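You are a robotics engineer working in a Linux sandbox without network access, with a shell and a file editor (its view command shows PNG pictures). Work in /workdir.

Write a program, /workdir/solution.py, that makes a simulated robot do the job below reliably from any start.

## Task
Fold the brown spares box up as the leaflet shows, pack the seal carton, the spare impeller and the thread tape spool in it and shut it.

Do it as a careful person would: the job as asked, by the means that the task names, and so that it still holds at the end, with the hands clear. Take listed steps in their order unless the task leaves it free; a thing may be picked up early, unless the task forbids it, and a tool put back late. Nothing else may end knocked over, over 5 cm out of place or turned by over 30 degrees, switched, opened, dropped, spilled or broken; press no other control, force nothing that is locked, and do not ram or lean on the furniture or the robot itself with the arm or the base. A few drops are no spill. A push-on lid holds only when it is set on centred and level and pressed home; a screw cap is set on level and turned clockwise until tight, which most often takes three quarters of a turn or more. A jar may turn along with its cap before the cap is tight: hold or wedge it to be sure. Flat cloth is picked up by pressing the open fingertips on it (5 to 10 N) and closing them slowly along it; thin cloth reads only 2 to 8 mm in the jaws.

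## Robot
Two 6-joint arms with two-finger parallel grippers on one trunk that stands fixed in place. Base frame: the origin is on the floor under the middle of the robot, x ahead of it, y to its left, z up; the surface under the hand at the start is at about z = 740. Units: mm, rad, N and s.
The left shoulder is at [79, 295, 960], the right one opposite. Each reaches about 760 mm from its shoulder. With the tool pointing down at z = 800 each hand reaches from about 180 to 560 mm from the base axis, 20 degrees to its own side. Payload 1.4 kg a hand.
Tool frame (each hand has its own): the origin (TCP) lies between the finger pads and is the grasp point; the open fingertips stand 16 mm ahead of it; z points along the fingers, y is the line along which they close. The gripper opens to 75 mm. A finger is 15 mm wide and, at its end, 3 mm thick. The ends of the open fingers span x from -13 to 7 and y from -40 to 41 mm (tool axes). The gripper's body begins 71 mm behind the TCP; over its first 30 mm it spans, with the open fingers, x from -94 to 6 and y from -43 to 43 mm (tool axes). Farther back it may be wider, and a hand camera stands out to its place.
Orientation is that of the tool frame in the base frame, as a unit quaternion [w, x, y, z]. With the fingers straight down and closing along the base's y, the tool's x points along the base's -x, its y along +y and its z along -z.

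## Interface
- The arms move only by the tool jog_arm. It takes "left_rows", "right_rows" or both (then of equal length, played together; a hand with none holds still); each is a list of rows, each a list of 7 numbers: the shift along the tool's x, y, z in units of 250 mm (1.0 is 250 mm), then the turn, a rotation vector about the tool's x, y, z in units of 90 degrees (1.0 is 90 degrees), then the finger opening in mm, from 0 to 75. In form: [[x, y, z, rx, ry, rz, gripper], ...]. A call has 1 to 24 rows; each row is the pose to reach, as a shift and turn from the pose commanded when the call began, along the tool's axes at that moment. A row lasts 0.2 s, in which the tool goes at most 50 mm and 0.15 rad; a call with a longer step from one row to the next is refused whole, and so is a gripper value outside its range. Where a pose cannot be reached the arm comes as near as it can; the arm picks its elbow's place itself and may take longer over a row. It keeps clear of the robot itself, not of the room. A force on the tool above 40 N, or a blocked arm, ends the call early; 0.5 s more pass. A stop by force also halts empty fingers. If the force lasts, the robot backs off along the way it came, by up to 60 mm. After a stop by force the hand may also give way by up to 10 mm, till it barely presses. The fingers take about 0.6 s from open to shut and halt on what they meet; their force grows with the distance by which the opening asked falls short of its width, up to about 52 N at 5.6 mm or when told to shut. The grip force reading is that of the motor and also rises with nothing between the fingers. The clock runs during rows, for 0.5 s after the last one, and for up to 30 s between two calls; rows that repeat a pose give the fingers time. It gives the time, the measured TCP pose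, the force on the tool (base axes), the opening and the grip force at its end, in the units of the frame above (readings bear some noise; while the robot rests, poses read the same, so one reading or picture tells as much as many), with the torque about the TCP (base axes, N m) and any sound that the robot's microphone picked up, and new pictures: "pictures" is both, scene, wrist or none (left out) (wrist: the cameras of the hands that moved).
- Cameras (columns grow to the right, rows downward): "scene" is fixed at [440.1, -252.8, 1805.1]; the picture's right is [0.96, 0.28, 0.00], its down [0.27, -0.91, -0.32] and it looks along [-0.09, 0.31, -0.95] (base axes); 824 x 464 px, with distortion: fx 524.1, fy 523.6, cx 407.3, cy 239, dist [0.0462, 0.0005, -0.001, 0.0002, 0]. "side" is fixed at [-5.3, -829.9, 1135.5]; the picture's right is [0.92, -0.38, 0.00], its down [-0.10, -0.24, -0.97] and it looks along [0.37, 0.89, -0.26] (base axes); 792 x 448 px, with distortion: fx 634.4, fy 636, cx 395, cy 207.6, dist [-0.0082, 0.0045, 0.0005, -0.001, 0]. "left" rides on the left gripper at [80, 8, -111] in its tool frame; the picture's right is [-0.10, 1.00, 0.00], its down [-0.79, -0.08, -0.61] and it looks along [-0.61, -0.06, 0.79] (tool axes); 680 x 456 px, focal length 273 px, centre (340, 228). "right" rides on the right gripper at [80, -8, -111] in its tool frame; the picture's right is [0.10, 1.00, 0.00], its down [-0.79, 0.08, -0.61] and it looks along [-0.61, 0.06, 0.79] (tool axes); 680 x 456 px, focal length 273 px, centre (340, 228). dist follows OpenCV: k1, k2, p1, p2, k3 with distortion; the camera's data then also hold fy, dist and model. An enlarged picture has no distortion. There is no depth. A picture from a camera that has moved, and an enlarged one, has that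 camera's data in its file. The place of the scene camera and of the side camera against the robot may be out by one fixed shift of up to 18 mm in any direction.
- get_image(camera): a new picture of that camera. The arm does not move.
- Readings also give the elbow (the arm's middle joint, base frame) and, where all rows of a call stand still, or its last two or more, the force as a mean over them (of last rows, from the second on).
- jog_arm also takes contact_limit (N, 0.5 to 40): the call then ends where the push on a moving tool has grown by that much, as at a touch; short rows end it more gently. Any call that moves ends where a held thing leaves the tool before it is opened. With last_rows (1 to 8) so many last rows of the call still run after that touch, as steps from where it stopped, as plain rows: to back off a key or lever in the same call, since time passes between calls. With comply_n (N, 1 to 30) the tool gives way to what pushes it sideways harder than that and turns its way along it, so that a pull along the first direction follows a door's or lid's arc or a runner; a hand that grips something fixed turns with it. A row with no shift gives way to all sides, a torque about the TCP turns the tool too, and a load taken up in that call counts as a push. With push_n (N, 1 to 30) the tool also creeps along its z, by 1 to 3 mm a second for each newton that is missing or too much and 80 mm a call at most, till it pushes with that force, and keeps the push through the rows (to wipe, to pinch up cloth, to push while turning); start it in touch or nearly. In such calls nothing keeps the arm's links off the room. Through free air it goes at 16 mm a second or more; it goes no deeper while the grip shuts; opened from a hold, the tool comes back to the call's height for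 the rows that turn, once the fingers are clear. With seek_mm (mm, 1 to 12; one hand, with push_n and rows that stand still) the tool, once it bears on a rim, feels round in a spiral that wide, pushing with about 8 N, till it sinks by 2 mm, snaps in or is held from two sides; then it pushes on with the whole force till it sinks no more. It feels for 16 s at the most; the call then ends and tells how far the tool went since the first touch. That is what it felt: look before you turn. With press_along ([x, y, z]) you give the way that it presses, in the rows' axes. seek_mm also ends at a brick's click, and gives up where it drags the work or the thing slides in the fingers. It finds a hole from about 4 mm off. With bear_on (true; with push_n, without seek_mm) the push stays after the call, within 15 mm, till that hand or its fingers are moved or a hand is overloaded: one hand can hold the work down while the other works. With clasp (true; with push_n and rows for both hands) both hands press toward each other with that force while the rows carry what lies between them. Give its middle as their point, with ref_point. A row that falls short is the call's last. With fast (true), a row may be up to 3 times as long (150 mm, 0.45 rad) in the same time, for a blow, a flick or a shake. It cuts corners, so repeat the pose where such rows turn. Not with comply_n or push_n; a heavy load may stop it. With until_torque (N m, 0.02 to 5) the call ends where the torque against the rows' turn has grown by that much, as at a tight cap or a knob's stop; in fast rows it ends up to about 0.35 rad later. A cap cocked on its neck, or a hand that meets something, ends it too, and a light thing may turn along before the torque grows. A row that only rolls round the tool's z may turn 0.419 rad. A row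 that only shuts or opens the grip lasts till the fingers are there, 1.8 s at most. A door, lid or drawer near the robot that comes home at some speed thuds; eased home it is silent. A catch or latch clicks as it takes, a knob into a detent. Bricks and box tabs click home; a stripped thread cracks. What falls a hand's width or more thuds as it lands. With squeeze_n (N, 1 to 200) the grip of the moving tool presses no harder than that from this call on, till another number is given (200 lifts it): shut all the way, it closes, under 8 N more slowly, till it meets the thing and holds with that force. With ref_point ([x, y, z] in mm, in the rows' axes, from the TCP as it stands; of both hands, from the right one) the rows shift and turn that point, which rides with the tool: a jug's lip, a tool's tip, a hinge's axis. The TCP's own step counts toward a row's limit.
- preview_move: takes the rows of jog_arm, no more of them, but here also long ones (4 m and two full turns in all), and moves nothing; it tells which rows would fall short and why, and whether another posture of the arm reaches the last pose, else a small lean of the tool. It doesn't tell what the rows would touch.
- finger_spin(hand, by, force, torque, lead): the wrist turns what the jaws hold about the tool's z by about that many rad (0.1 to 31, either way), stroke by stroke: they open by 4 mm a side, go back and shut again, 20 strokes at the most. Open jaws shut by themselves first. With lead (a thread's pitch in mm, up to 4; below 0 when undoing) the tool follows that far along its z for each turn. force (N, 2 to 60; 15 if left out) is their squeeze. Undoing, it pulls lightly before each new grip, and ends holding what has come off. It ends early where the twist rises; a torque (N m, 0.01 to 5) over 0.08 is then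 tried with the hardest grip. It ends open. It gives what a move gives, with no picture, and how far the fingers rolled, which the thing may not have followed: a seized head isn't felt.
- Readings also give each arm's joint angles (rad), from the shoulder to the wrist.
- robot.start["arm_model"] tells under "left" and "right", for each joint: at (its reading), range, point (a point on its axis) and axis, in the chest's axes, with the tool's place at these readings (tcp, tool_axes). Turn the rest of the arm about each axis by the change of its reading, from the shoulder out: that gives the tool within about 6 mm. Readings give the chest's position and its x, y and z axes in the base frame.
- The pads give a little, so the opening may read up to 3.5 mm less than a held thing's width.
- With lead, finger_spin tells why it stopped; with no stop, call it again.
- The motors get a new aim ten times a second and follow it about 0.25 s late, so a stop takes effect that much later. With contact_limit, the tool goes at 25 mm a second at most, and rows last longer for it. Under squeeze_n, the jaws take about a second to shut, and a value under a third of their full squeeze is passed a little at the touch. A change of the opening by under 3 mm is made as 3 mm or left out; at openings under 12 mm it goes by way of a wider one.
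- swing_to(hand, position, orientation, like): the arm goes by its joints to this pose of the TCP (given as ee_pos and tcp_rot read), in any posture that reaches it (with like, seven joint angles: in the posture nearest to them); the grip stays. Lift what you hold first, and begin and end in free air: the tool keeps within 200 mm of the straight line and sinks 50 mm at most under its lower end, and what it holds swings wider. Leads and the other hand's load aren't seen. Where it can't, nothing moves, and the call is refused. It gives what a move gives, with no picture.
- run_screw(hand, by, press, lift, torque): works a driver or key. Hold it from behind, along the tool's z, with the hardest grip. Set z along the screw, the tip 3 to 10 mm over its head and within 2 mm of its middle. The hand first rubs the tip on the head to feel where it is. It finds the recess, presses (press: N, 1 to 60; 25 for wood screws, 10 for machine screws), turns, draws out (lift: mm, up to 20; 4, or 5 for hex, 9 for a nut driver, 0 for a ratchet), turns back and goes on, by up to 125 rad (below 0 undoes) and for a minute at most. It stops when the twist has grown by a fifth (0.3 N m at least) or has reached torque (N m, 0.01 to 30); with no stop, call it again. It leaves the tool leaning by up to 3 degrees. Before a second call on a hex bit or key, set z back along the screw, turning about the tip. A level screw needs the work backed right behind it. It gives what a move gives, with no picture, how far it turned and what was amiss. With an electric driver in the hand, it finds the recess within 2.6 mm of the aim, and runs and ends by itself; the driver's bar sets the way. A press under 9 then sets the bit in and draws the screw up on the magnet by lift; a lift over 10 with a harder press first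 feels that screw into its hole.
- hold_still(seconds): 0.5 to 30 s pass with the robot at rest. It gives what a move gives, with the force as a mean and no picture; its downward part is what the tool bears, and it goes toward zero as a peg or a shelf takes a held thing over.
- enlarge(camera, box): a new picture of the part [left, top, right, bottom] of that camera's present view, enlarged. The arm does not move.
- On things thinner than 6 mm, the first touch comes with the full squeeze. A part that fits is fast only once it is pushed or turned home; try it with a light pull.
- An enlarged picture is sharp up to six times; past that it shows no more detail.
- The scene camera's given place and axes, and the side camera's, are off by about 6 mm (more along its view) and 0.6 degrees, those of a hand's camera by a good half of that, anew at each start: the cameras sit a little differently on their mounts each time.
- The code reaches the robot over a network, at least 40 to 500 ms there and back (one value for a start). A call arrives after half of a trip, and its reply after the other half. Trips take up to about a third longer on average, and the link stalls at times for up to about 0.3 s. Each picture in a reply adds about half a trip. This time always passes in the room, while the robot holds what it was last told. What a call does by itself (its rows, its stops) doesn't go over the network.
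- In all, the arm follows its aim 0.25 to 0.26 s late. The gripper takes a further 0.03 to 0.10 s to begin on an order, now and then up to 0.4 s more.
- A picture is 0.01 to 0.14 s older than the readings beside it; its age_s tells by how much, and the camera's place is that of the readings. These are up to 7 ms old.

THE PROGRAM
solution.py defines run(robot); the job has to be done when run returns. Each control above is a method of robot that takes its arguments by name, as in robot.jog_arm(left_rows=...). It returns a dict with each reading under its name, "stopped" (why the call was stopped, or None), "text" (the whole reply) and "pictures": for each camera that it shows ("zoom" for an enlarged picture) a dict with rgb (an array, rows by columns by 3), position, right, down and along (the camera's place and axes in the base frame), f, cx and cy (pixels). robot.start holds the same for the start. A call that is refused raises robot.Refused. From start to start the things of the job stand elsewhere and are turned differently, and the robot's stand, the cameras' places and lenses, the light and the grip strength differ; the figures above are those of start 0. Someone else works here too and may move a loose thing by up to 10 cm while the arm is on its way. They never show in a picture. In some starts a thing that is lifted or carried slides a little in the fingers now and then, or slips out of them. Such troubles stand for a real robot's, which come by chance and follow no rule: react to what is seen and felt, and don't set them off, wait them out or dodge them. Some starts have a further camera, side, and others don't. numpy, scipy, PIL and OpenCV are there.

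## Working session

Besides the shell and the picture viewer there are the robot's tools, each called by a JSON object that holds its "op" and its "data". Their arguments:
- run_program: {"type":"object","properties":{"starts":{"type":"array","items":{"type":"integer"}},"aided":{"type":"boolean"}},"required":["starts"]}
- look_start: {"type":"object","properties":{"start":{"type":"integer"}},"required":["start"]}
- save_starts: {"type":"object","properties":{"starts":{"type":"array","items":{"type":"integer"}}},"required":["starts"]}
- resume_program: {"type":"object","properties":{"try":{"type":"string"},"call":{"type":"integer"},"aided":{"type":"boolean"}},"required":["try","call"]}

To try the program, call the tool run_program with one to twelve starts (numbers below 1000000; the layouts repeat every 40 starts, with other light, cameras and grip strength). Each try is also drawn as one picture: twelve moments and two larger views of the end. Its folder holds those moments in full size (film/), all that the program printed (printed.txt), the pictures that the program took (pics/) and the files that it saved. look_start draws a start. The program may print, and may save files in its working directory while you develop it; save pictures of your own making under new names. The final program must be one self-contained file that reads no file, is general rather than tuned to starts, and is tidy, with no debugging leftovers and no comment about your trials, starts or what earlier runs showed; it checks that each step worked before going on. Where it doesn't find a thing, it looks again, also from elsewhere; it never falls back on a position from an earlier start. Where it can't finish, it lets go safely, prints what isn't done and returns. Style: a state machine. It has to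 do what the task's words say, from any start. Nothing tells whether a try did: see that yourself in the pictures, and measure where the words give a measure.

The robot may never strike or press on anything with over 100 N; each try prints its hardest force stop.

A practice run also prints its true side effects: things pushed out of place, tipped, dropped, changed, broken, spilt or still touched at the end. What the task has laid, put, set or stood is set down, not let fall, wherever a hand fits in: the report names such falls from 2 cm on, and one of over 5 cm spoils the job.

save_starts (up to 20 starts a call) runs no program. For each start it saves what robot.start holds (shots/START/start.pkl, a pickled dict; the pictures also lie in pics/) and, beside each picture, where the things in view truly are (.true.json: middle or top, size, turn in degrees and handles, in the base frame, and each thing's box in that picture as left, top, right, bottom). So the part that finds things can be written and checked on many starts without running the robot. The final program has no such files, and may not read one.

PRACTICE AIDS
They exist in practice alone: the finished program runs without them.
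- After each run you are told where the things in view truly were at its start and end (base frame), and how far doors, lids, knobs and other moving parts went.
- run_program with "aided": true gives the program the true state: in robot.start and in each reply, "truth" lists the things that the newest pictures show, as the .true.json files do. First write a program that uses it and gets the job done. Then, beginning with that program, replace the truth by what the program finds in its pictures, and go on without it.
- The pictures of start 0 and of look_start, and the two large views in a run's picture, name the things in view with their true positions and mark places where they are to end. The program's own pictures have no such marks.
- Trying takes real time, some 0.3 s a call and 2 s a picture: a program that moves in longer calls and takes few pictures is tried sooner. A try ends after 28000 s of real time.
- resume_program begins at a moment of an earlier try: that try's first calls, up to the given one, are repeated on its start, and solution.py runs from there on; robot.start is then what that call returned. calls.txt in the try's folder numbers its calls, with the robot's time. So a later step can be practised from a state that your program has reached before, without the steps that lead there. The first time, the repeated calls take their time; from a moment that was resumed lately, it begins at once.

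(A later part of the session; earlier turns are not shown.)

```bash
cd /workdir && sed -n 1010,1520p job.py
```

```text
        rig.move(hand, outer_tip(x + 10, w + 4, step=8), outer_tip(x + 6, w, step=4))
        rig.settle(hand, 1.5)
        rig.move(hand, outer_tip(x - 1, w, step=3))
        rig.settle(hand)
        rig.move(hand, dict(grip=4, rows=4), dict(), squeeze_n=10)
        rig.move(hand, self.leg(way.polar(radius - 1, 90 + tilt), step=4), dict(grip=0), dict(rows=2), squeeze_n=200)
        return radius

    def swing(self, hand, way):
        """Takes a lifted panel by its faces and bends it so far that it stays nearly upright."""
        rig, radius = self.rig, self.scoop(hand, way)
        top = way.top if way.width - radius > 10 else 75       # a shallow hold only serves to raise the edge further
        angle, held = 90 + way.SCOOP, self.has_card(hand)
        if held:
            rig.move(hand, *[self.leg(way.polar(radius, a), force=-np.interp(a, [100, 130], [3, 6]) * Z)
                             for a in between(angle, top, 4)])
            rig.dwell(12 if top > 120 else 5)
            self.note(' held', way.width - radius, hand=hand, truth=True)
            angle = max(springs_back_to(top), angle)
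            rig.move(hand, *[self.leg(way.polar(radius, a), force=0 * Z) for a in between(top, angle, 4)])
        rig.move(hand, dict(grip=24, rows=4), self.leg(way.polar(way.width + 15, angle)), self.leg(way.viewing(), grip=75))
        if held and top == way.FULL:      # the ears have rubbed on the walls beside them
            self.belief.expect(4, **{way.name + ear: -11 for ear in 'FB'})
        self.measure(hand, 6, [{way.name: a} for a in (0, 20, 40, 62)], **{way.name: springs_back_to(top) if held else 20})
        return held and top == way.top

    def lift_edge(self, hand, way):
        for _ in range(6):
            if way.width * sin(self.belief.angles()[way.name]) > 12.5:
                return
            self.pinch(hand, way)
        raise Trouble(f'the edge of panel {way.name} does not come up')

    def stand(self, names):
        """Stands up whichever of these sides is handiest; the first one may only be raised enough to turn the box by."""
        angles, tops = self.belief.angles(), [Swing.FULL] + [Swing.PART] * (not self.planner.standing_sides())
        hand, way, _ = self.prepare([(Swing if angles[name] > 17 else Stand)(name, side, lean, top) for name in names
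                                     for side in (1, -1) for lean in (-12, 0, 12, 25, 35) for top in tops])
        for _ in range(3):
            self.lift_edge(hand, way)
            if self.swing(hand, way):
                return
            if self.belief.angles()[way.name] < 20:     # the finger has pushed at the edge instead of getting under it
                self.pinch(hand, way)

    def lift_inner_wall(self):
        hand, way, _ = self.prepare([Pinch('I', side, lean) for side in (1, -1) for lean in (-12, 0, 12, 25, 35)])
        self.lift_edge(hand, way)

    def turn_an_ear(self, names):
        angles = self.belief.angles()
        spots = [150, 205] + ([-85, -150] if angles['I'] < 5 else [100])
        hand, way, hold = self.prepare([EarTurn(name, angles, flip, lean) for name in names for flip in (1, -1)
                                        for lean in (-12, 0, 12)], holds(*spots))
        self.rig.park(hand)
        self.hold(other(hand), hold)
        self.turn_ear(hand, way)
        self.let_go(other(hand), hold)

    def turn_ear(self, hand, way):
        rig, side = self.rig, way.name[0]
        self.approach(hand, way.first(40), 62)
        way.angles = self.belief.angles()
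        start, rest = way.start(), springs_back_to(way.TOP)
        rig.move(hand, self.leg(way.first(), step=10), dict(grip=0, rows=7))
        rig.move(hand, self.leg(way.at(start), rows=2), *[self.leg(way.at(a)) for a in between(start, way.TOP, 5)])
        self.rig.dwell(12)
        self.note(' turned', hand=hand, truth=True)
        blocked = np.linalg.norm(self.miss(hand, way.at(way.TOP))) > 6
        rig.move(hand, *[self.leg(way.at(a)) for a in between(way.TOP, rest, 5)])
        rig.move(hand, dict(grip=24, rows=4), self.leg(way.at(rest, 40)), dict(grip=75, rows=2))
        self.measure(hand, 3, **{way.name: rest - 15 * blocked, side: way.SIDE})
        if blocked:
            self.planner.note_failure()

    def raise_wall(self, hand, way):
        rig, radius, inward = self.rig, self.scoop(hand, way.inner), self.belief.box()[0] @ Y
        if not self.has_card(hand):
            raise Trouble('the inner wall is not between the fingers')
        rig.move(hand, *[self.leg(way.by_inner_wall(*k[:2], radius), force=k[2] * inward - k[3] * Z) for k in filled_in(way.RISE, 5)])
        self.note(' rise', hand=hand, truth=True)
        self.insist(hand, way.by_inner_wall(*way.RISE[-1, :2], radius), Y)
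        rig.dwell(7)
        self.note(' risen', hand=hand, truth=True)
        rig.move(hand, dict(force=0 * Z, rows=3), *[self.leg(way.by_inner_wall(wall, 20, radius)) for wall in between(85, way.RAISED, 6)])
        rig.move(hand, dict(grip=30, rows=4), self.leg(way.by_inner_wall(way.RAISED, 20, 72), step=12),
                 self.leg(way.deep(way.RAISED, way.FLAT, 80), grip=75, rows=3))
        self.belief.expect(1.5, T=2)
        self.measure(hand, 5, F=way.RAISED, I=26)

    def break_top(self, hand, way):
        """With the jaws nearly in line with the wall, their depth does not hang on how the creases stand."""
        rig, wall, Rb = self.rig, np.clip(self.belief.angles()['F'], 45, 58), self.belief.box()[0]
        self.approach(hand, way.deep(wall, way.FLAT, 80), 75)
        pose, deeper = way.deep(wall, way.FLAT), 0
        for count in range(4):      # the closing jaws may ride up on the bent inner wall
            rig.move(hand, dict(grip=30 if count else 75, rows=3), self.leg(way.deep(wall, way.FLAT, -deeper), step=10))
            rig.settle(hand)
            rig.move(hand, dict(grip=4, rows=8), dict(rows=2), dict(grip=0), dict(rows=2))
            short = -self.miss(hand, pose) @ pose[1][:, 2]
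            self.note(' deep', deeper, short, self.miss(hand, pose), hand=hand, truth=True)
            if -1 < short < 1.5:
                break
            deeper = np.clip(deeper + .6 * (short - .3), -3, 4)

        def legs(*path):
            return [self.leg(way.deep(w, t), force=outward * Rb @ (sin(w) * way.out - cos(w) * Z) - down * Z)
                    for w, t, outward, down in filled_in(path, 10)]

        broken, steep = (way.LOW, way.TOP, 6, 0), (*way.AGAIN, -3, 3)
        rig.move(hand, *legs((wall, way.FLAT, 2, 0), ((wall + way.LOW) / 2, 55, 6, 0), broken))
        if np.linalg.norm(self.miss(hand, way.deep(way.LOW, way.TOP))) > 25:
            raise Trouble('the top of the front wall does not bend')
        rig.dwell(10)
        self.note(' top', hand=hand, truth=True)
        rig.move(hand, *legs(broken, (60, 60, -3, 1.5), steep))     # a push on a wall that leans far out would tip the box
        self.insist(hand, way.deep(*way.AGAIN), Y)
        rig.dwell(9)
        self.note(' again', hand=hand, truth=True)
        rig.move(hand, *legs(steep, (way.RAISED, 55, 0, 0)), dict(grip=36, rows=4), self.leg(way.deep(way.RAISED, 60, 80)),
                 dict(grip=75, rows=2))
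        self.measure(hand, 5, F=way.RAISED, T=52, I=15)

    def tuck(self, hand, way):
        """Rolls the inner wall over and squeezes it against the front wall until its tabs click into their slots."""
        rig, self.rig.clicks = self.rig, 0
        self.approach(hand, way.behind(self.belief.angles()['F'], 10, 60), 75)
        wall, inward = self.belief.angles()['F'], self.belief.box()[0] @ Y
        rig.move(hand, self.leg(way.behind(wall, 10), step=10))
        rig.settle(hand, 2)
        rig.move(hand, self.leg(way.behind(wall), step=4), *[
            self.leg(way.behind(a), force=min(1 + (a - wall) / 10, way.TUCK[0, 3]) * inward) for a in between(wall, 90, 5)])
        stiff = 1 + self.insist(hand, way.behind(90), Y) / way.TUCK[0, 3]
        self.note(' up', stiff, self.miss(hand, way.behind(90)), hand=hand, truth=True)
        for stage in zip(way.TUCK, way.TUCK[1:]):
            rig.move(hand, *[self.leg(way.astride(*k[:3]), grip=k[2], force=stiff * (k[3] * inward - k[4] * Z)) for k in filled_in(stage, 6)])
        self.note(' roll', self.miss(hand, way.astride(*way.TUCK[-1, :3])), hand=hand, truth=True)
        self.clamp(hand, way)

    def clamp(self, hand, way):
        """Squeezes the inner wall over its slots. A light hold, pressed down, then slips and drags the tabs in."""
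        rig = self.rig
        rig.move(hand, self.leg(way.astride(9, 0, 12), grip=12, force=0 * Z, rows=10), dict(rows=2))
        self.note(' clamp', hand=hand, truth=True)
        for squeeze in (12, 18):
            if rig.clicks:
                break
            rig.move(hand, dict(grip=15, rows=3), self.leg(way.astride(16, 0, 12), rows=3), squeeze_n=200)
            rig.move(hand, dict(grip=0, rows=7), squeeze_n=squeeze)
            for push in (16, 22, 26, 29, 32):
                if not rig.clicks:
                    rig.move(hand, dict(force=-push * Z), dict(rows=4))
            self.note(' drag', squeeze, rig.arms[hand].force[2], hand=hand, truth=True)
            rig.move(hand, dict(force=0 * Z))
        rig.move(hand, self.leg(way.pose(-3.5, 12, 0), grip=40 if rig.clicks else 75, rows=5), self.leg(way.pose(-3.5, 80, 0), step=10),
                 dict(grip=75, rows=2), squeeze_n=200)
        self.measure(hand, 1 if rig.clicks else 8, way.outcomes[-5:], **way.LOCKED)

    def roll(self):
        hand, way, hold = self.prepare([Roll(side, lean) for side in (1, -1) for lean in (0, 10)], holds(100, 150))
        self.rig.park(hand)
        self.hold(other(hand), hold)
        if self.belief.angles()['T'] < 35 and self.belief.angles()['F'] < 12:
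            self.raise_wall(hand, way)
        if self.belief.angles()['T'] < 35 and self.belief.angles()['F'] > 12:
            self.break_top(hand, way)
        if self.belief.angles()['T'] > 35 and self.belief.angles()['F'] < 75:
            self.tuck(hand, way)
        if self.belief.angles()['F'] > 75 and not self.rig.clicks:
            self.approach(hand, way.pose(-3.5, 80, 0), 75)
            self.rig.move(hand, self.leg(way.pose(-3.5, 9, 0), grip=36, step=10))
            self.clamp(hand, way)
        self.let_go(other(hand), hold)

    def grasp_wall(self, hand, way, press=5):
        self.approach(hand, way.pose(45), way.GAP)
        self.rig.move(hand, self.leg(way.pose(), step=10), dict(grip=0, rows=5))
        self.has_wall(hand)
        self.rig.move(hand, self.leg(way.pose(), force=-press * Z))
        self.belief.box_nudged(4, 2)

    def has_wall(self, hand):
        if not 6 < self.rig.arms[hand].gap < 14:
            raise Trouble('the front wall is not between the fingers')

    def release_wall(self, hand, way):
        self.rig.move(hand, dict(force=0 * Z), dict(grip=26, rows=4), self.leg(way.pose(32), step=12))

    def raise_back_wall(self):
        """The wall springs half way back when the box is set down again."""
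        rig = self.rig
        hand, way, _ = self.prepare(wall_grasps(Tip, self.belief.angles()['base']))

        def tip_to(angle):
            rig.move(hand, *[self.leg(way.at(a), force=-np.interp(a, [45, way.TOP], [.5, 4]) * Z) for a in between(way.start, angle, 4)])
            way.start = angle
            self.note(' tipped', angle, self.miss(hand, way.pose()), hand=hand, truth=True)
            self.has_wall(hand)

        self.grasp_wall(hand, way, .5)
        tip_to(way.TOP)
        rig.dwell(12)
        self.has_wall(hand)
        tip_to(0)
        self.release_wall(hand, way)
        rig.move(hand, self.leg(way.pose(60), grip=75))
        self.belief.expect(.1, base=0)
        self.belief.expect(3, lid=0)
        self.measure(hand, 6, [{'B': 0}, {'B': 20}], B=way.REST)

    def fold_one(self, names):
        """A wing would turn the box, so the other hand holds it; the flap only presses it on the bench."""
        rig, angles = self.rig, self.belief.angles()
        hand, way, hold = self.prepare([Fold(name, angles, flip, lean) for name in names for flip in (1, -1)
                                        for lean in (0, 16, 32, 46)], () if 'flap' in names else wall_grasps())
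        if hold:
            rig.park(hand)
            self.grasp_wall(other(hand), hold)
        self.approach(hand, way.at(way.start(), 60), 75)
        way.angles = self.belief.angles()
        start, rest = way.start(), springs_back_to(way.top)
        self.note(' before', way.angles['B'], way.angles['lid'], way.angles[way.name], hand=hand, truth=True)
        rig.move(hand, self.leg(way.at(start), step=10))
        rig.settle(hand, 2)
        self.note(' astride', hand=hand, truth=True)
        rig.move(hand, dict(grip=4, rows=10), dict(rows=2), dict(grip=0), dict(rows=2))
        self.note(' closed', self.miss(hand, way.at(start)), hand=hand, truth=True)
        if not self.has_card(hand):
            raise Trouble(f'panel {way.name} is not between the fingers')
        rig.move(hand, *[self.leg(way.at(a)) for a in between(start, way.top, 4)])
        rig.dwell(12)
        self.note(' held', self.miss(hand, way.at(way.top)), hand=hand, truth=True)
        short = not self.has_card(hand) or np.linalg.norm(self.miss(hand, way.at(way.top))) > 10
        rig.move(hand, *[self.leg(way.at(a)) for a in between(way.top, rest, 4)])
        rig.move(hand, dict(grip=30, rows=4), self.leg(way.at(rest, 35), step=10), self.leg(way.at(rest, 60), grip=75))
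        if hold:
            self.release_wall(other(hand), hold)
        self.belief.expect(3, B=way.angles['B'], lid=way.angles['lid'])
        self.measure(hand, 4, way.outcomes[:4], **{way.name: rest - 25 * short})

    def push_lid(self, hand, way, path):
        """Gives how far the fingertips end from where they should, in the box frame."""
        Rb = self.belief.box()[0]
        for a, b in zip(path, path[1:]):
            steps = np.linspace(a, b, int(np.abs(np.subtract(b, a) / [5, 5, 5, 7]).max()) + 2)[1:]
            self.rig.move(hand, *[self.leg(way.at(*k), grip=k[3], force=Rb @ way.push(*k), point=way.rear * k[3] / 2 * Y) for k in steps])
            self.note(' lid', b, self.miss(hand, way.at(*b)), hand=hand, truth=True)
        return self.miss(hand, way.at(*path[-1]))

    def push_lid_upright(self):
        """One hand holds the front wall while the other pushes the back wall and the lid up against the ears."""
        rig, angles = self.rig, self.belief.angles()
        ways = [Shut(angles, side, lean, u) for side in (1, -1) for u in (-25, 0, 25) for lean in (-12, 0, 12, 25)]
        hand, way, hold = self.prepare(ways, wall_grasps())
        rig.park(hand)
        self.grasp_wall(other(hand), hold)
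        self.approach(hand, way.at(*way.start, 70), 75)
        angles = self.belief.angles()
        start = np.array([angles['B'], angles['lid'], -35, 75])
        rig.move(hand, self.leg(way.at(*start - [3, 0, 0, 0]), step=10))
        if self.push_lid(hand, way, [start, *way.RAISE])[1] > 6:
            raise Trouble('something keeps the lid from coming upright')
        rig.dwell(5)
        return hand, way, hold

    def lower(self, hand, way):
        """Lowers a part into the box in stages, and takes it out again if the hand comes to rest on a wall."""
        self.rig.move(hand, self.leg(way.pose(way.ABOVE - 6)))
        for up in (45, 28, 5):
            self.rig.move(hand, self.leg(way.pose(up), step=6), dict())
            if up > 5 and self.miss(hand, way.pose(up))[2] < 14:
                self.rig.settle(hand, 1.5)
            if self.miss(hand, way.pose(up))[2] > (8 if up > 5 else 20):
                self.rig.move(hand, self.leg(way.pose(way.ABOVE), step=8))
                raise Trouble('something keeps the hand from coming down into the box')
            self.note('  lower', up, self.miss(hand, way.pose(up)))

    def make_handy(self, part):
        """Brings a part to where a hand can take it in a way that also fits into the box."""
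        carrier = self.carrier
        if carrier.move_aside(part):
            return
        around = cKDTree(shell([-100, -100, 0], [100, 100, 200], 20) + [*part.place[:2], BENCH])
        if carrier.failed:
            carrier.failed = []
        elif self.planner.distance_from(around, self.belief.x[None, Belief.BOX])[0] > 14:
            carrier.pull(part)
        else:       # the box is in the way
            ways = handles('LR', self.belief.angles())
            for way in ways:
                way.reserved = dict.fromkeys(HANDS, around)
            self.prepare(ways)

    def pack(self, part):
        rig, scout, carrier = self.rig, self.scout, self.carrier
        others = [packed.points(packed.spot)[:, :2] for packed in scout.parts if packed.spot is not None]
        needed = {lean: carrier.room_needed(part, lean) for lean in (0, 15, 24)}
        ways = [Put(part, direction, lean, needed[lean], others) for lean in needed if needed[lean]
                for direction in range(0, 360, 15 if part.is_round else 180)]
        ways = [way for way in ways if way.fits]
        if not ways:
            return self.make_handy(part)
        hand, way, _ = self.prepare(ways)
        place = part.place
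        take = next(iter(carrier.takes(hand, part, place, [way.take.lean], carrier.trees(hand, part))), None)
        if take is None:
            return None
        carrier.pick(hand, part, take)
        try:
            self.approach(hand, way.pose(way.ABOVE), 0)
            carrier.still_holds(hand, part)
            self.lower(hand, way)
        except Trouble:
            carrier.still_holds(hand, part)
            carrier.set_down(hand, part, take, place)
            raise
        rig.move(hand, self.leg(way.pose(4, way.final), step=3))
        rig.settle(hand, 2)
        rig.move(hand, self.leg(way.pose(-1, way.final), step=3))
        self.note(' put', part.name, way.final, hand=hand, truth=True)
        carrier.release(hand, way.gap, way.ABOVE)
        self.belief.box_nudged(2, 1)
        rig.move(hand, dict(grip=75, rows=2))
        R, t = self.belief.box()
        scout.put_down(part, (R @ way.final + t) * [1, 1, 0] + self.belief.x[Belief.BOX][2] * Z, way.final)
        if part not in scout.spot_parts(rig.glance(hand)):
            scout.put_down(part, None)
        self.note(' packed', part.name, part.spot, truth=True)

    def shut(self):
        rig = self.rig
        hand, way, hold = self.push_lid_upright()
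        path = way.CLOSE.copy()
        too_high = self.push_lid(hand, way, path[:4])[2]        # then the jaws lie nearer to the crease and have to shut further
        path[4:7, 3] = np.clip(path[3, 3] - 1.3 * too_high - 2 * self.planner.failures(hand, way), 22, path[3, 3])
        ahead = self.push_lid(hand, way, path[3:5])[1]
        self.release_wall(other(hand), hold)
        rig.park(other(hand))
        if self.push_lid(hand, way, path[4:6])[1] > ahead + 7:
            self.tight = ['L', 'R']
            self.push_lid(hand, way, path[5:1:-1])
            raise Trouble('a wing does not go in')
        if self.push_lid(hand, way, path[5:7])[2] > 6:
            self.push_lid(hand, way, path[6:3:-1])
            raise Trouble('the flap does not go in')
        self.push_lid(hand, way, path[6:9])
        self.press_lid(hand, way)

    def press_lid(self, hand, way):
        """Holds the lid down for a while, so that its creases take a set."""
        rig, down = self.rig, way.CLOSE[-1]
        self.push_lid(hand, way, way.CLOSE[-2:])
        rig.move(hand, self.leg(way.at(*down), force=-8 * Z))
        rig.dwell(15)
        self.note(' pressed', hand=hand, truth=True)
        rig.move(hand, dict(force=0 * Z, rows=3), self.leg(way.at(*down, 12), step=2), self.leg(way.at(*down, 70), grip=75, step=6))
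        self.measure(hand, 3, way.outcomes[-3:-1], **way.SHUT)

    def shut_fully(self):
        hand, way, _ = self.prepare([PressShut(self.belief.angles(), side, lean, 0) for side in (1, -1) for lean in (-12, 0, 12, 25)])
        self.approach(hand, way.at(*way.CLOSE[-2], 50), 75)
        self.press_lid(hand, way)


# ---------------------------------------------------------------- the state machine

class State(Enum):
    SURVEY = 'finding the blank and the parts'
    SIDES = 'standing the sides up'
    BACK_EARS = 'turning the back ears in'
    FRONT_EARS = 'turning the front ears in'
    FRONT_WALL = 'rolling the front wall over the ears'
    BACK_WALL = 'raising the back wall'
    WINGS = 'folding the wings and the flap'
    PACK = 'packing the parts'
    SHUT = 'shutting the lid'
    RECOVER = 'letting go and looking anew'
    DONE = 'done'


class Job:
    """Each state checks whether its step is done and passes on, or else has a go at it and stays."""

    GOES = 20       # in any one state

    def __init__(self, robot):
        self.rig = Rig(robot)
        self.belief, self.scout = self.rig.belief, Scout(self.rig)
        self.folder = Folder(self.rig, self.scout)
        self.state = self.interrupted = State.SURVEY
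        self.goes = Counter()

    @property
    def troubles(self):
        """What a step may raise; a picture that makes no sense may also upset the reckoning."""
        return Trouble, self.rig.robot.Refused, ArithmeticError, LookupError, ValueError, cv2.error

    def run(self):
        while self.state is not State.DONE:
            self.goes[self.state] += 1
            if self.goes[self.state] > self.GOES * (2 if self.state is State.RECOVER else 1):
                return self.give_up()
            try:
                self.state = getattr(self, self.state.name.lower())()
            except self.troubles as trouble:
                print(f'While {self.state.value}: {trouble}.')
                if self.state is not State.RECOVER:
                    self.interrupted = self.state
                    self.folder.planner.note_failure()
                self.state = State.RECOVER
        print('The box is folded, packed and shut.')

    def short_of(self, **angles):
        return [name for name, angle in angles.items() if self.belief.angles()[name] < angle]

    def survey(self):
        self.scout.survey()
        return State.SIDES

    def sides(self):
        names = self.short_of(L=83, R=83)
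        if not names:
            return State.BACK_EARS
        self.folder.stand(names)
        return State.SIDES

    def back_ears(self):
        names = self.short_of(LB=76, RB=76)
        if not names:
            return State.FRONT_EARS
        self.folder.turn_an_ear(names)
        return State.BACK_EARS

    def front_ears(self):
        names = self.short_of(LF=76, RF=76)
        if not names:
            return State.FRONT_WALL
        if len(names) == 2 and self.short_of(I=13):     # later the ears would be in the hand's way
            self.folder.lift_inner_wall()
        else:
            self.folder.turn_an_ear(names)
        return State.FRONT_EARS

    def front_wall(self):
        if self.rig.clicks and not self.short_of(F=82):
            self.belief.expect(.5, **Roll.LOCKED, L=89.7, R=89.7, LF=89.6, RF=89.6)
            return State.BACK_WALL
        self.folder.roll()
        return State.FRONT_WALL

    def back_wall(self):
        if self.short_of(base=12):
            self.belief.expect(.1, base=0)
            if not self.short_of(B=28):
                return State.WINGS
        self.folder.raise_back_wall()
        return State.BACK_WALL

    def wings(self):
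        names = self.short_of(LW=82, RW=82) or self.short_of(flap=62)
        if not names:
            return State.PACK
        self.folder.fold_one(names)
        return State.WINGS

    def pack(self):
        for part in self.scout.parts:
            self.scout.locate(part)
            if part.spot is None:
                self.folder.pack(part)
                return State.PACK
        self.scout.count_packed()
        return State.PACK if any(part.spot is None for part in self.scout.parts) else State.SHUT

    def shut(self):
        if self.folder.tight:
            self.folder.ease_out(self.folder.tight.pop())
            return State.SHUT
        if self.short_of(B=78, lid=74):
            self.folder.shut()
            return State.SHUT
        if self.short_of(B=83, lid=88):
            self.folder.shut_fully()
            return State.SHUT
        for hand in HANDS:
            self.rig.park(hand)
        return State.DONE

    def let_go(self):
        last = self.rig.last_moved
        for hand in (last, other(last)):
            self.rig.back_off(hand)
        for hand in (last, other(last)):
            self.rig.park(hand)

    def recover(self):
        self.let_go()
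        if self.interrupted is not State.SURVEY:
            self.scout.look_round(self.folder.outcomes)
        return self.interrupted

    def give_up(self):
        with suppress(*self.troubles):
            self.let_go()
        steps = list(State)[:-2]
        first = steps.index(self.interrupted if self.state is State.RECOVER else self.state)
        print('Not done:', '; '.join(state.value for state in steps[first:]))


def run(robot):
    Job(robot).run()
```

```bash
cd /workdir && sed -n 1,470p core.py
```

```text
import re
from contextlib import suppress
from itertools import product

import cv2
import numpy as np
from scipy.ndimage import map_coordinates
from scipy.spatial import cKDTree
from scipy.spatial.transform import Rotation

HANDS = ('left', 'right')
BENCH = 740.0
SHELF_FRONT, SHELF_END, SHELF_BOTTOM, SHELF_TOP = 158, 420, 815, 869        # of the robot's trunk
X, Y, Z = np.eye(3)
rad = np.radians
deg = np.degrees  # dev


class Trouble(Exception):
    """A step did not go as planned."""


# ---------------------------------------------------------------- geometry

def unit(v):
    return np.asarray(v, float) / np.linalg.norm(v)


def turn(axis, angle):
    """Rotation about a unit axis by an angle in radians."""
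    x, y, z = axis
    c, s = np.cos(angle), np.sin(angle)
    k = 1 - c
    return np.array([[c + x * x * k, x * y * k - z * s, x * z * k + y * s],
                     [y * x * k + z * s, c + y * y * k, y * z * k - x * s],
                     [z * x * k - y * s, z * y * k + x * s, c + z * z * k]])


def exp_rot(v):
    angle = np.linalg.norm(v)
    return turn(v / angle, angle) if angle > 1e-12 else np.eye(3)


def log_rot(R):
    return cv2.Rodrigues(R)[0].ravel() if np.trace(R) < 2.999 else np.array(
        [R[2, 1] - R[1, 2], R[0, 2] - R[2, 0], R[1, 0] - R[0, 1]]) / 2


def from_quat(q):
    return Rotation.from_quat([*q[1:], q[0]]).as_matrix()


def upright(camera_side, lean=0.0):
    """Fingers down, the hand camera toward camera_side, the hand leaning that way by lean degrees."""
    x = unit(camera_side)
    return turn(np.cross(Z, x), rad(lean)) @ np.array([x, np.cross(x, Z), -Z]).T


def fill(outline, step):
    """Points that cover a polygon and its edges."""
    P = np.array(outline, 'f4')
    grid = np.mgrid[P[:, 0].min():P[:, 0].max():step, P[:, 1].min():P[:, 1].max():step].reshape(2, -1).T
    inside = [p for p in grid if cv2.pointPolygonTest(P, (float(p[0]), float(p[1])), False) > 0]
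    rim = [a + (b - a) * t for a, b in zip(P, np.roll(P, -1, 0))
           for t in np.linspace(0, 1, int(np.linalg.norm(b - a) / step) + 2)[1:]]
    return np.array(inside + rim, float)


def shell(low, high, step=10):
    """Points on the faces of a cuboid."""
    axes = [np.linspace(a, b, int((b - a) / step) + 2) for a, b in zip(low, high)]
    grid = np.stack(np.meshgrid(*axes), -1).reshape(-1, 3)
    return grid[((grid == low) | (grid == high)).any(1)]


def outline_of(points, step=None):
    """The points that stand out when seen from above; with a step, the outermost one of each strip."""
    if step is None:
        return points[cv2.convexHull(points[:, :2].astype('f4'), returnPoints=False).ravel()]
    strips = [(points[points[:, 1 - k] // step == strip], k) for k in (0, 1) for strip in np.unique(points[:, 1 - k] // step)]
    return np.array([strip[end(strip[:, k])] for strip, k in strips for end in (np.argmin, np.argmax)])


# ---------------------------------------------------------------- the box
# Box frame: u to the right, v toward the lid, w up from the bench under the middle of the base.

def both_halves(half):
    return half + [(-u, v) for u, v in half[::-1]]


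def flipped(outline, su, sv=1):
    return [(su * u, sv * v) for u, v in outline]


SIDE = [(86.5, -63), (141.2, -63), (141.2, 63), (86.5, 63)]
EAR = [(89.5, 63), (139, 63), (139, 103), (129, 122.5), (89.5, 122.5)]
WING = [(82, 127.5), (92, 129.8), (99.2, 134.8), (110.3, 146.7), (128, 178.3), (128, 218.4), (82, 236.4)]
PANELS = {  # name: parent, a point of the crease, direction away from the crease, outline when flat
    'base': (None, (0, 66.5), (0, -1), both_halves([(86.5, -66.5), (86.5, 66.5)])),
    'R': ('base', (86.5, 0), (1, 0), SIDE),
    'L': ('base', (-86.5, 0), (-1, 0), flipped(SIDE, -1)),
    'RB': ('R', (115, 63), (0, 1), EAR),
    'RF': ('R', (115, -63), (0, -1), flipped(EAR, 1, -1)),
    'LB': ('L', (-115, 63), (0, 1), flipped(EAR, -1)),
    'LF': ('L', (-115, -63), (0, -1), flipped(EAR, -1, -1)),
    'F': ('base', (0, -66.5), (0, -1), both_halves([(86.5, -66.5), (86.5, -121.5)])),
    'T': ('F', (0, -121.5), (0, -1), both_halves([(84, -121.5), (82, -128.4)])),
    'I': ('T', (0, -128.4), (0, -1),
          both_halves([(82.5, -128.4), (80, -181), (66, -181), (66, -184), (29, -184), (29, -181)])),
    'B': ('base', (0, 66.5), (0, 1), both_halves([(86, 66.5), (86, 121.6)])),
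    'lid': ('B', (0, 121.6), (0, 1), both_halves([(82, 121.6), (82, 244.5)])),
    'flap': ('lid', (0, 244.5), (0, 1), both_halves([(75.8, 244.5), (64.3, 290.6)])),
    'RW': ('lid', (82, 198), (1, 0), WING),
    'LW': ('lid', (-82, 198), (-1, 0), flipped(WING, -1)),
}
NAMES = list(PANELS)
CARD = 3.0


def panel_poses(angles):
    """Rotation and shift of every panel in the box frame for crease angles in degrees; the base's angle tips the box."""
    poses = {}
    for name, (parent, point, out, _) in PANELS.items():
        R = turn((out[1], -out[0], 0), rad(angles.get(name, 0)))
        point = np.array([*point, CARD / 2])
        R0, t0 = poses.get(parent, (np.eye(3), np.zeros(3)))
        poses[name] = R0 @ R, R0 @ (point - R @ point) + t0
    return poses


def rim_samples(outline, step=5):
    """Points along an outline with their outward normals."""
    P = np.array(outline, float)
    Q = np.roll(P, -1, 0)
    sense = np.sign(np.sum(P[:, 0] * Q[:, 1] - P[:, 1] * Q[:, 0]))
    rows = []
    for a, b in zip(P, Q):
        length = np.linalg.norm(b - a)
        d = (b - a) / length
        if length > 6:
            rows += [[*(a + d * t), sense * d[1], -sense * d[0]]
                     for t in np.linspace(3, length - 3, int(length / step) + 1)]
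    return rows


def panel_map():
    """Which panel covers each millimetre of the flat blank."""
    labels = np.zeros((600, 600), 'u1')
    for i, name in enumerate(NAMES):
        cv2.fillPoly(labels, [np.round((np.array(PANELS[name][3]) + 300) * 8).astype('i4')], i + 1, shift=3)
    return labels


RIM = np.array([[i, *row] for i, name in enumerate(NAMES) for row in rim_samples(PANELS[name][3])])
FACES = {name: np.insert(fill(PANELS[name][3], 5), 2, CARD / 2, axis=1) for name in NAMES}
LABELS = panel_map()


def panel_points(angles, names=NAMES):
    return np.vstack([FACES[name] @ R.T + t for name, (R, t) in panel_poses(angles).items() if name in names])


def first_hit(poses, eye, rays):
    """Index of the first panel that each ray meets, or -1; all in the box frame."""
    depth, which = np.full(len(rays), np.inf), np.full(len(rays), -1)
    for i, (R, t) in enumerate(poses.values()):
        e, d = R.T @ (eye - t), rays @ R
        ends = np.clip((np.array([[0], [CARD]]) - e[2]) / (d[:, 2] + 1e-12), 0, 6)
        s = np.linspace(*ends, 7)
        cell = np.clip(e[:2] + s[..., None] * d[:, :2] + 300.5, 0, 599).astype(int)
        s = np.where((LABELS[cell[..., 1], cell[..., 0]] == i + 1) & (ends[0] != ends[1]), s, np.inf).min(0)
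        which[s < depth], depth = i, np.minimum(s, depth)
    return which


# ---------------------------------------------------------------- the arms

TIP = 16.0                                                    # the fingertips ahead of the TCP
STIFFNESS = np.array([80, 80, 80, 10, 10, 10.])               # N m / rad
FRICTION = np.array([4.3, 10.4, 7.9, 7.4, 7, 6.7]) * 1e-3     # rad that a moving joint trails
BACKLASH = np.array([2.5, 0.8, 0, 0, 0, 0]) * 1e-3            # rad that a link trails its motor
FLEX = np.array([1.2, 1.8, 0.8, 4, 4, 4]) * 1e-3              # rad / N m between motor and link
JOINTS = [0, 1, 3, 4, 5, 6]
LINKS = (34, 36, 30, 38)                                      # radii of the links from the wrist to the upper arm
KEPT_CLEAR = (44, 64, 60, 60)                                 # and what the robot keeps clear round them

FINGER = fill([(6, 16), (-5, 16), (-47, -27), (-67, -39), (-95, -47), (-95, -54), (6, -54)], 6)
FINGER_THICKNESS = np.interp(-FINGER[:, 1], [-16, 10, 53], [2, 7, 23])
HAND_BODY = np.vstack([
    shell([-95, -42, -85], [8, 42, -54], 14), shell([75, -22, -133], [103, 22, -103], 14),
    shell([-20, -8, -128], [75, 8, -114], 16),
    [(-43 + 30 * np.cos(a), 30 * np.sin(a), z) for a in np.arange(0, 6.2, .52) for z in range(-150, -84, 16)]])
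BALL = np.array([[np.sqrt(1 - z * z) * np.cos(2.4 * i), np.sqrt(1 - z * z) * np.sin(2.4 * i), z]
                 for i, z in enumerate(np.linspace(-.96, .96, 24))])


def other(hand):
    return HANDS[hand == 'left']


def hand_points(gap):
    """The hand's surface in the tool frame."""
    fingers = [np.c_[FINGER[:, 0], side * (gap / 2 + k * FINGER_THICKNESS), FINGER[:, 1]]
               for side in (-1, 1) for k in (0, 1)]
    return np.vstack(fingers + [HAND_BODY])


def trunk_distance(points):
    """How far points lie from the robot's trunk and its shelf."""
    x, z = points[..., 0], points[..., 2]
    shelf = np.hypot(np.maximum(x - SHELF_FRONT, 0), z - np.clip(z, SHELF_BOTTOM, SHELF_TOP))
    return np.minimum(shelf, np.where(z < SHELF_BOTTOM + 5, x - 70, 99))


class Chain:
    """Kinematics of one arm."""

    def __init__(self, start, hand):
        model, chest = start['arm_model'][hand], np.array(start['chest position'])
        self.q0 = np.array(model['at'])[JOINTS]
        self.low, self.high = np.array(model['range'])[JOINTS].T
        self.points = np.array(model['point'])[JOINTS] + chest
        self.axes = [unit(a) for a in np.array(model['axis'])[JOINTS]]
        self.p0 = np.array(model['tcp']) + chest
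        self.R0 = Rotation.from_matrix(np.array(model['tool_axes']).T).as_matrix()
        p, _, points, axes = self.links(np.array([0, 0, 0, 0, np.pi / 2, 0]))      # the arm stretched straight up
        self.foot, self.sign = points[0], np.sign(axes[0, 2])
        self.shoulder, self.upper, self.fore = np.diff(points[:4, 2] + 1j * points[:4, 0])
        self.wrist_length = points[4, 2] - points[3, 2]
        self.hand_length = np.array([p[0] - points[5, 0], 0, p[2] + TIP - points[4, 2]])

    def links(self, q):
        """The TCP's place and orientation, and the joints' places and axes."""
        R, t, points, axes = np.eye(3), np.zeros(3), [], []
        for point, axis, angle in zip(self.points, self.axes, q - self.q0):
            points.append(R @ point + t)
            axes.append(R @ axis)
            R = R @ turn(axis, angle)
            t = points[-1] - R @ point
        return R @ self.p0 + t, R @ self.R0, np.array(points), np.array(axes)

    def tip(self, q):
        p, R = self.links(q)[:2]
        return p + TIP * R[:, 2], R

    def inverse(self, tip, R, offsets=0):
        """Joint angles that put the fingertips there, and how far they stay from their limits; takes stacks, too."""
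        x, z = R[..., 0], R[..., 2]
        wrist = tip - R @ self.hand_length - self.foot
        heading = np.arctan2(wrist[..., 1], wrist[..., 0])
        ahead = np.stack([np.cos(heading), np.sin(heading), 0 * heading], -1)
        normal = np.cross(Z, ahead)
        pitch = np.arctan2((z * ahead).sum(-1), z[..., 2]) % (2 * np.pi)
        fifth = np.cross(normal, z)
        roll = np.arctan2((x * np.cross(z, fifth)).sum(-1), (x * fifth).sum(-1))
        end = wrist[..., 2] + 1j * (wrist * ahead).sum(-1) - self.shoulder - self.wrist_length * np.exp(1j * pitch)
        upper, fore = abs(self.upper), abs(self.fore)
        cosine = (abs(end) ** 2 - upper ** 2 - fore ** 2) / (2 * upper * fore)
        elbow = np.arccos(np.clip(cosine, -1, 1)) - np.angle(self.fore / self.upper)
        lift = np.angle(end / (self.upper + self.fore * np.exp(1j * elbow)))
        side = np.arcsin(np.clip((z * normal).sum(-1), -1, 1))
        q = np.stack([self.sign * heading, lift, elbow, pitch - lift - elbow,
                      np.pi / 2 - self.sign * side, self.sign * roll], -1)
        room = np.minimum(q - offsets - self.low, self.high - q + offsets) * [1.5, 1.5, 1.5, 1.5, 1.5, 2.5]
        return q, np.minimum(room.min(-1), 2 * (0.995 - abs(cosine)))

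    def solve(self, tip, R, margin=0.0, offsets=0):
        q, room = self.inverse(tip, R, offsets)
        return q if room > margin else None

    def torques(self, q, force, at):
        """Joint torques of gravity, and those that make the point `at` push with `force`."""
        p, R, points, axes = self.links(q)
        centres = np.vstack([(points[1:5] + points[2:6]) / 2, p + R @ [-30, 0, -100]])
        weights = 9.81 * np.array([1.4, 1.0, .45, .4, .9])
        gravity = [0] + [-np.cross(axes[j], weights[j - 1:] @ (centres[j - 1:] - points[j]))[2] for j in range(1, 6)]
        return np.array(gravity) / 1000, np.cross(axes, at - points) @ force / 1000

    def surface(self, q, gap, radii=LINKS[:3]):
        """Points on the hand and on the links behind it."""
        p, R, points, _ = self.links(q)
        out = [hand_points(gap) @ R.T + p]
        for a, b, radius in zip(points[::-1], points[-2::-1], radii):
            out += [a + (b - a) * t + radius * BALL for t in np.linspace(0, 1, int(np.linalg.norm(b - a) / 30) + 2)]
        return np.vstack(out)


class Arm:
    """What one arm was last told and what it reads."""

    def __init__(self, start, hand):
        self.hand, self.chain = hand, Chain(start, hand)
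        self.sense = np.zeros(6)        # the way in which each joint last moved
        self.trim = np.zeros(6)         # what it was found to stay short of its command, beyond its friction
        self.eased = 1                  # the share of the force asked for that its joints bear
        self.load = None                # points on the part that it carries, in the tool frame
        self.read(start)
        self.rest()

    def read(self, reply):
        self.q = np.array(reply[self.hand + '_joint angles'])[JOINTS]
        self.pose = np.array(reply[self.hand + '_ee_pos']), from_quat(reply[self.hand + '_tcp_rot'])
        self.gap = reply[self.hand + '_finger_gap']
        self.squeeze = reply[self.hand + '_gripper_force']  # dev
        self.felt = np.array(reply[self.hand + '_wrist_force'])
        self.moment = np.array(reply[self.hand + '_moment'])

    def rest(self):
        """The command is about the pose that was read, as at the start and after a stop."""
        self.command, self.exact, self.grip = self.pose, False, self.gap if self.load is None else 0
        self.aim, self.force = None, np.zeros(3)

    def bend(self, q, force, at):
        """What the links turn beyond their motors, and what the motors give way to the force."""
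        gravity, load = self.chain.torques(q, force, at)
        return FLEX * (gravity - [0, 8, -5, -1, 0, 0] - load) - BACKLASH * self.sense, load / STIFFNESS


# ---------------------------------------------------------------- pictures

class View:
    """One picture with its camera's data."""

    BY_SHELF = 2    # in the map of what is hidden; all else that hides is 1

    def __init__(self, picture, camera):
        self.camera, self.rgb = camera, picture['rgb']
        axes = np.array([picture['right'], picture['down'], picture['along']], float)
        self.axes, self.place = Rotation.from_matrix(axes).as_matrix(), np.array(picture['position'], float)
        self.focal = np.array([picture['f'], picture.get('fy', picture['f'])])
        self.centre = np.array([picture['cx'], picture['cy']]) - 0.5
        self.lens = picture.get('dist')
        smooth = cv2.GaussianBlur(self.rgb.astype('f4'), (0, 0), 0.8)
        smooth *= self.white_balance(smooth)
        self.brown = smooth[..., 0] - smooth[..., 2]
        tint = np.log(smooth + 6)
        self.red, self.light, self.blue = tint[..., 0] - tint[..., 1], tint[..., 1], tint[..., 2] - tint[..., 1]
        self.card = np.where(self.red < .45, np.clip((self.red - self.blue - .26) / .08, -1, 1), -1)
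        self.hidden = np.zeros(self.rgb.shape[:2], 'u1')

    def white_balance(self, rgb):
        """The gains that make the gripper, or in the scene picture the trunk's shelf, as grey as they are."""
        height, width = rgb.shape[:2]
        grey = rgb[int(.78 * height):int(.95 * height), int(.35 * width):int(.65 * width)].reshape(-1, 3)
        if self.camera not in HANDS:
            shelf = np.mgrid[0:130:4, -300:300:4, SHELF_TOP:SHELF_TOP + 1].reshape(3, -1).T
            u, v = self.pixels(shelf, self.place, self.axes).astype(int).T
            shown = (u >= 0) & (u < width) & (v >= 0) & (v < height)
            grey = rgb[v[shown], u[shown]]
        return np.median((grey[:, 1:2] + 1) / (grey + 1), 0) * (1.01, 1, 1.015) if len(grey) > 100 else 1

    def pixels(self, points, place, axes):
        d = (points - place) @ axes.T
        ab = d[..., :2] / np.maximum(d[..., 2:], 1)
        if self.lens is not None:
            k, r2, a, b = self.lens, (ab ** 2).sum(-1, keepdims=True), ab[..., :1], ab[..., 1:]
            ab = ab * (1 + k[0] * r2 + k[1] * r2 * r2) + np.concatenate(
                [2 * k[2] * a * b + k[3] * (r2 + 2 * a * a), k[2] * (r2 + 2 * b * b) + 2 * k[3] * a * b], -1)
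        return ab * self.focal + self.centre

    def hide(self, points, place, axes, radius):
        """Marks what balls about these points cover."""
        depth = (points - place) @ axes[2]
        near = depth > 20
        for (u, v), d in zip(self.pixels(points[near], place, axes).clip(-9e3, 9e3), depth[near]):
            cv2.circle(self.hidden, (int(u), int(v)), int(self.focal[0] * radius / d) + 2, 1, -1)

    def hide_hull(self, points, place, axes):
        hull = cv2.convexHull(self.pixels(points, place, axes).clip(-3e3, 3e3).astype('i4'))
        cv2.fillConvexPoly(self.hidden, hull, 1)
        cv2.polylines(self.hidden, [hull], True, 1, 12)

    def hide_shelf(self, place, axes):
        """Marks what the shelf of the robot's trunk covers."""
        pixels = np.moveaxis(np.indices(self.hidden.shape)[::-1], 0, -1)
        for height in (SHELF_BOTTOM, SHELF_TOP):
            if place[2] > height:
                spots = self.on_plane(pixels, height, place, axes)
                self.hidden[(spots[..., 0] < SHELF_FRONT) & (abs(spots[..., 1]) < SHELF_END)] = self.BY_SHELF

    def on_plane(self, pixels, height, place, axes):
        """Where the rays through these pixels meet a level plane."""
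        ab = (np.asarray(pixels, float) - self.centre) / self.focal
        if self.lens is not None:
            bulge = self.lens[0] * (ab ** 2).sum(-1, keepdims=True)
            ab = ab / (1 + bulge / (1 + 2 * bulge))
        rays = ab @ axes[:2] + axes[2]
        return place + rays * (height - place[2]) / np.minimum(rays[..., 2:], -1e-3)

    def match(self, evidence, inside, outside, near, reach, steps, place, axes):
        """The x, y and yaw within reach of `near` at which points inside and outside a thing best suit the evidence."""
        evidence = np.pad(np.where(self.hidden, 0, evidence), 1)
        points, signs = np.vstack([inside, outside]), np.r_[np.ones(len(inside)), -np.ones(len(outside))]
        for step in steps:
            grid = np.meshgrid(*[np.arange(-r, r + 1, step) for r in reach[:2]], 0)
            shifts = np.stack(grid, -1).reshape(-1, 1, 3) + [*near[:2], BENCH]
            yaws, scores = near[2] + np.arange(-reach[2], reach[2] + 1e-3, step / 150), []
            for yaw in yaws:
                pixels = self.pixels(points @ turn(Z, yaw).T + shifts, place, axes)
                u, v = np.clip(pixels + 1.5, 0, np.array(evidence.shape[::-1]) - 1).astype(int).T
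                scores.append(signs @ evidence[v, u] / len(signs))
            i, j = np.unravel_index(np.argmax(scores), np.shape(scores))
            near, reach = np.array([*shifts[j, 0, :2], yaws[i]]), (step, step, step / 150)
        return near

    def seek(self, pixels, normals, reach):
        """How far along each normal the card ends, and how sharply."""
        steps = np.arange(-reach - 2, reach + 3)
        where = (pixels[:, None] + steps[None, :, None] * normals[:, None]).transpose(2, 0, 1)[::-1]
        along = (normals * [1, -1]).T[:, :, None]
        brown = np.mean([map_coordinates(self.brown, where + k * along, order=1, mode='nearest') for k in (-4, -2, 0, 2, 4)], 0)
        fall = brown[:, :-2] - brown[:, 2:]
        fall[map_coordinates(self.hidden, where, order=0, mode='nearest')[:, 1:-1] > 0] = 0
        beyond = np.mean([map_coordinates(self.card, where + k * normals.T[::-1, :, None], order=1, mode='nearest') for k in (3, 5, 7)], 0)
        steps = steps[1:-1]
        best = (fall * np.interp(beyond[:, 1:-1], [0, .9], [1, .2]) * np.exp(-.35 * (steps / reach) ** 2))[:, 1:-1].argmax(1) + 1
        a, b, c = (fall[np.arange(len(fall)), best + k] for k in (-1, 0, 1))
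        return steps[best] + np.clip(.5 * (a - c) / np.minimum(a - 2 * b + c, -1e-6), -.5, .5), b

    def card_ends(self, pixels, steps):
        """Whether the tint is that of card one step before each pixel and is not one step beyond."""
        before, beyond = (map_coordinates(self.card, (pixels + k * steps).T[::-1], order=1, mode='nearest') for k in (-1, 1))
        return (before > .3) & (beyond < -.3)

    def finger_apex(self, near):
        """The end of the dark finger that is expected at this pixel, or None."""
        x, y = int(near[0]) - 25, int(near[1]) - 20
        patch = cv2.GaussianBlur(self.rgb[y:y + 60, x:x + 50].astype('f4'), (0, 0), .6)
        patch = cv2.resize(patch, None, fx=4, fy=4, interpolation=cv2.INTER_CUBIC).max(2)
        dark, bright = np.percentile(patch[-40:], 15), np.percentile(patch[:60], 30)
        mask = cv2.morphologyEx((patch < (dark + bright) / 2).astype('u1'), cv2.MORPH_OPEN, np.ones((7, 7)))
        count, labels, stats, _ = cv2.connectedComponentsWithStats(mask)
        if count < 2 or bright < 1.5 * dark:
            return None
        rows, columns = np.nonzero(labels == 1 + np.argmax(stats[1:, 4]))
        top = rows.min()
        if top < 6:
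            return None
        return np.array([x + (columns[rows < top + 8].mean() + .5) / 4 - 1, y + (top + .5) / 4 - 1])


class Belief:
    """A Kalman filter for the joints' offsets, the cameras' mounts, the box's place and its creases' angles."""

    OFFSET = {'left': slice(0, 6), 'right': slice(6, 12)}
    PLAY = {'left': slice(12, 18), 'right': slice(18, 24)}
    MOUNT = {'left': slice(24, 30), 'right': slice(30, 36), 'scene': slice(36, 42)}
    BOX = slice(42, 45)
    CREASE = {name: 45 + i for i, name in enumerate(NAMES)}
    AT_FIRST = np.r_[rad([1.2, 1.2, 1.2, 2.2, 2, 2.2] * 2), [1e-4] * 12, [3, 3, 4.5, .007, .007, .007] * 2,
                     12, 12, 14, [.011] * 3, 300, 300, 3, [.1] * 15]
    SLACK = np.r_[[.008] * 12, [0] * 12, [1.5, 1.5, 1.5, .004, .004, .004] * 3, 4, 4, .015, 0, [2] * 14]    # for doubt in the model
    CREEP = np.r_[[0] * 46, [.5] * 14]
    APEXES = np.array([[5.7, -39.55, 16.5], [5.7, 39.55, 16.5]])

    def __init__(self):
        self.x, self.P = np.zeros(len(self.AT_FIRST)), np.diag(self.AT_FIRST ** 2)

    def forget(self):
        self.renew(slice(None), 0, self.AT_FIRST)

    def doubt_calibration(self):
        self.P = self.P + np.diag(self.AT_FIRST * (np.arange(len(self.x)) < self.BOX.start) / 2) ** 2

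    def renew(self, index, value, spread):
        """Forgets what was known about some entries."""
        self.x[index] = value
        self.P[index, :] = 0
        self.P[:, index] = 0
        index = np.arange(len(self.x))[index]
```

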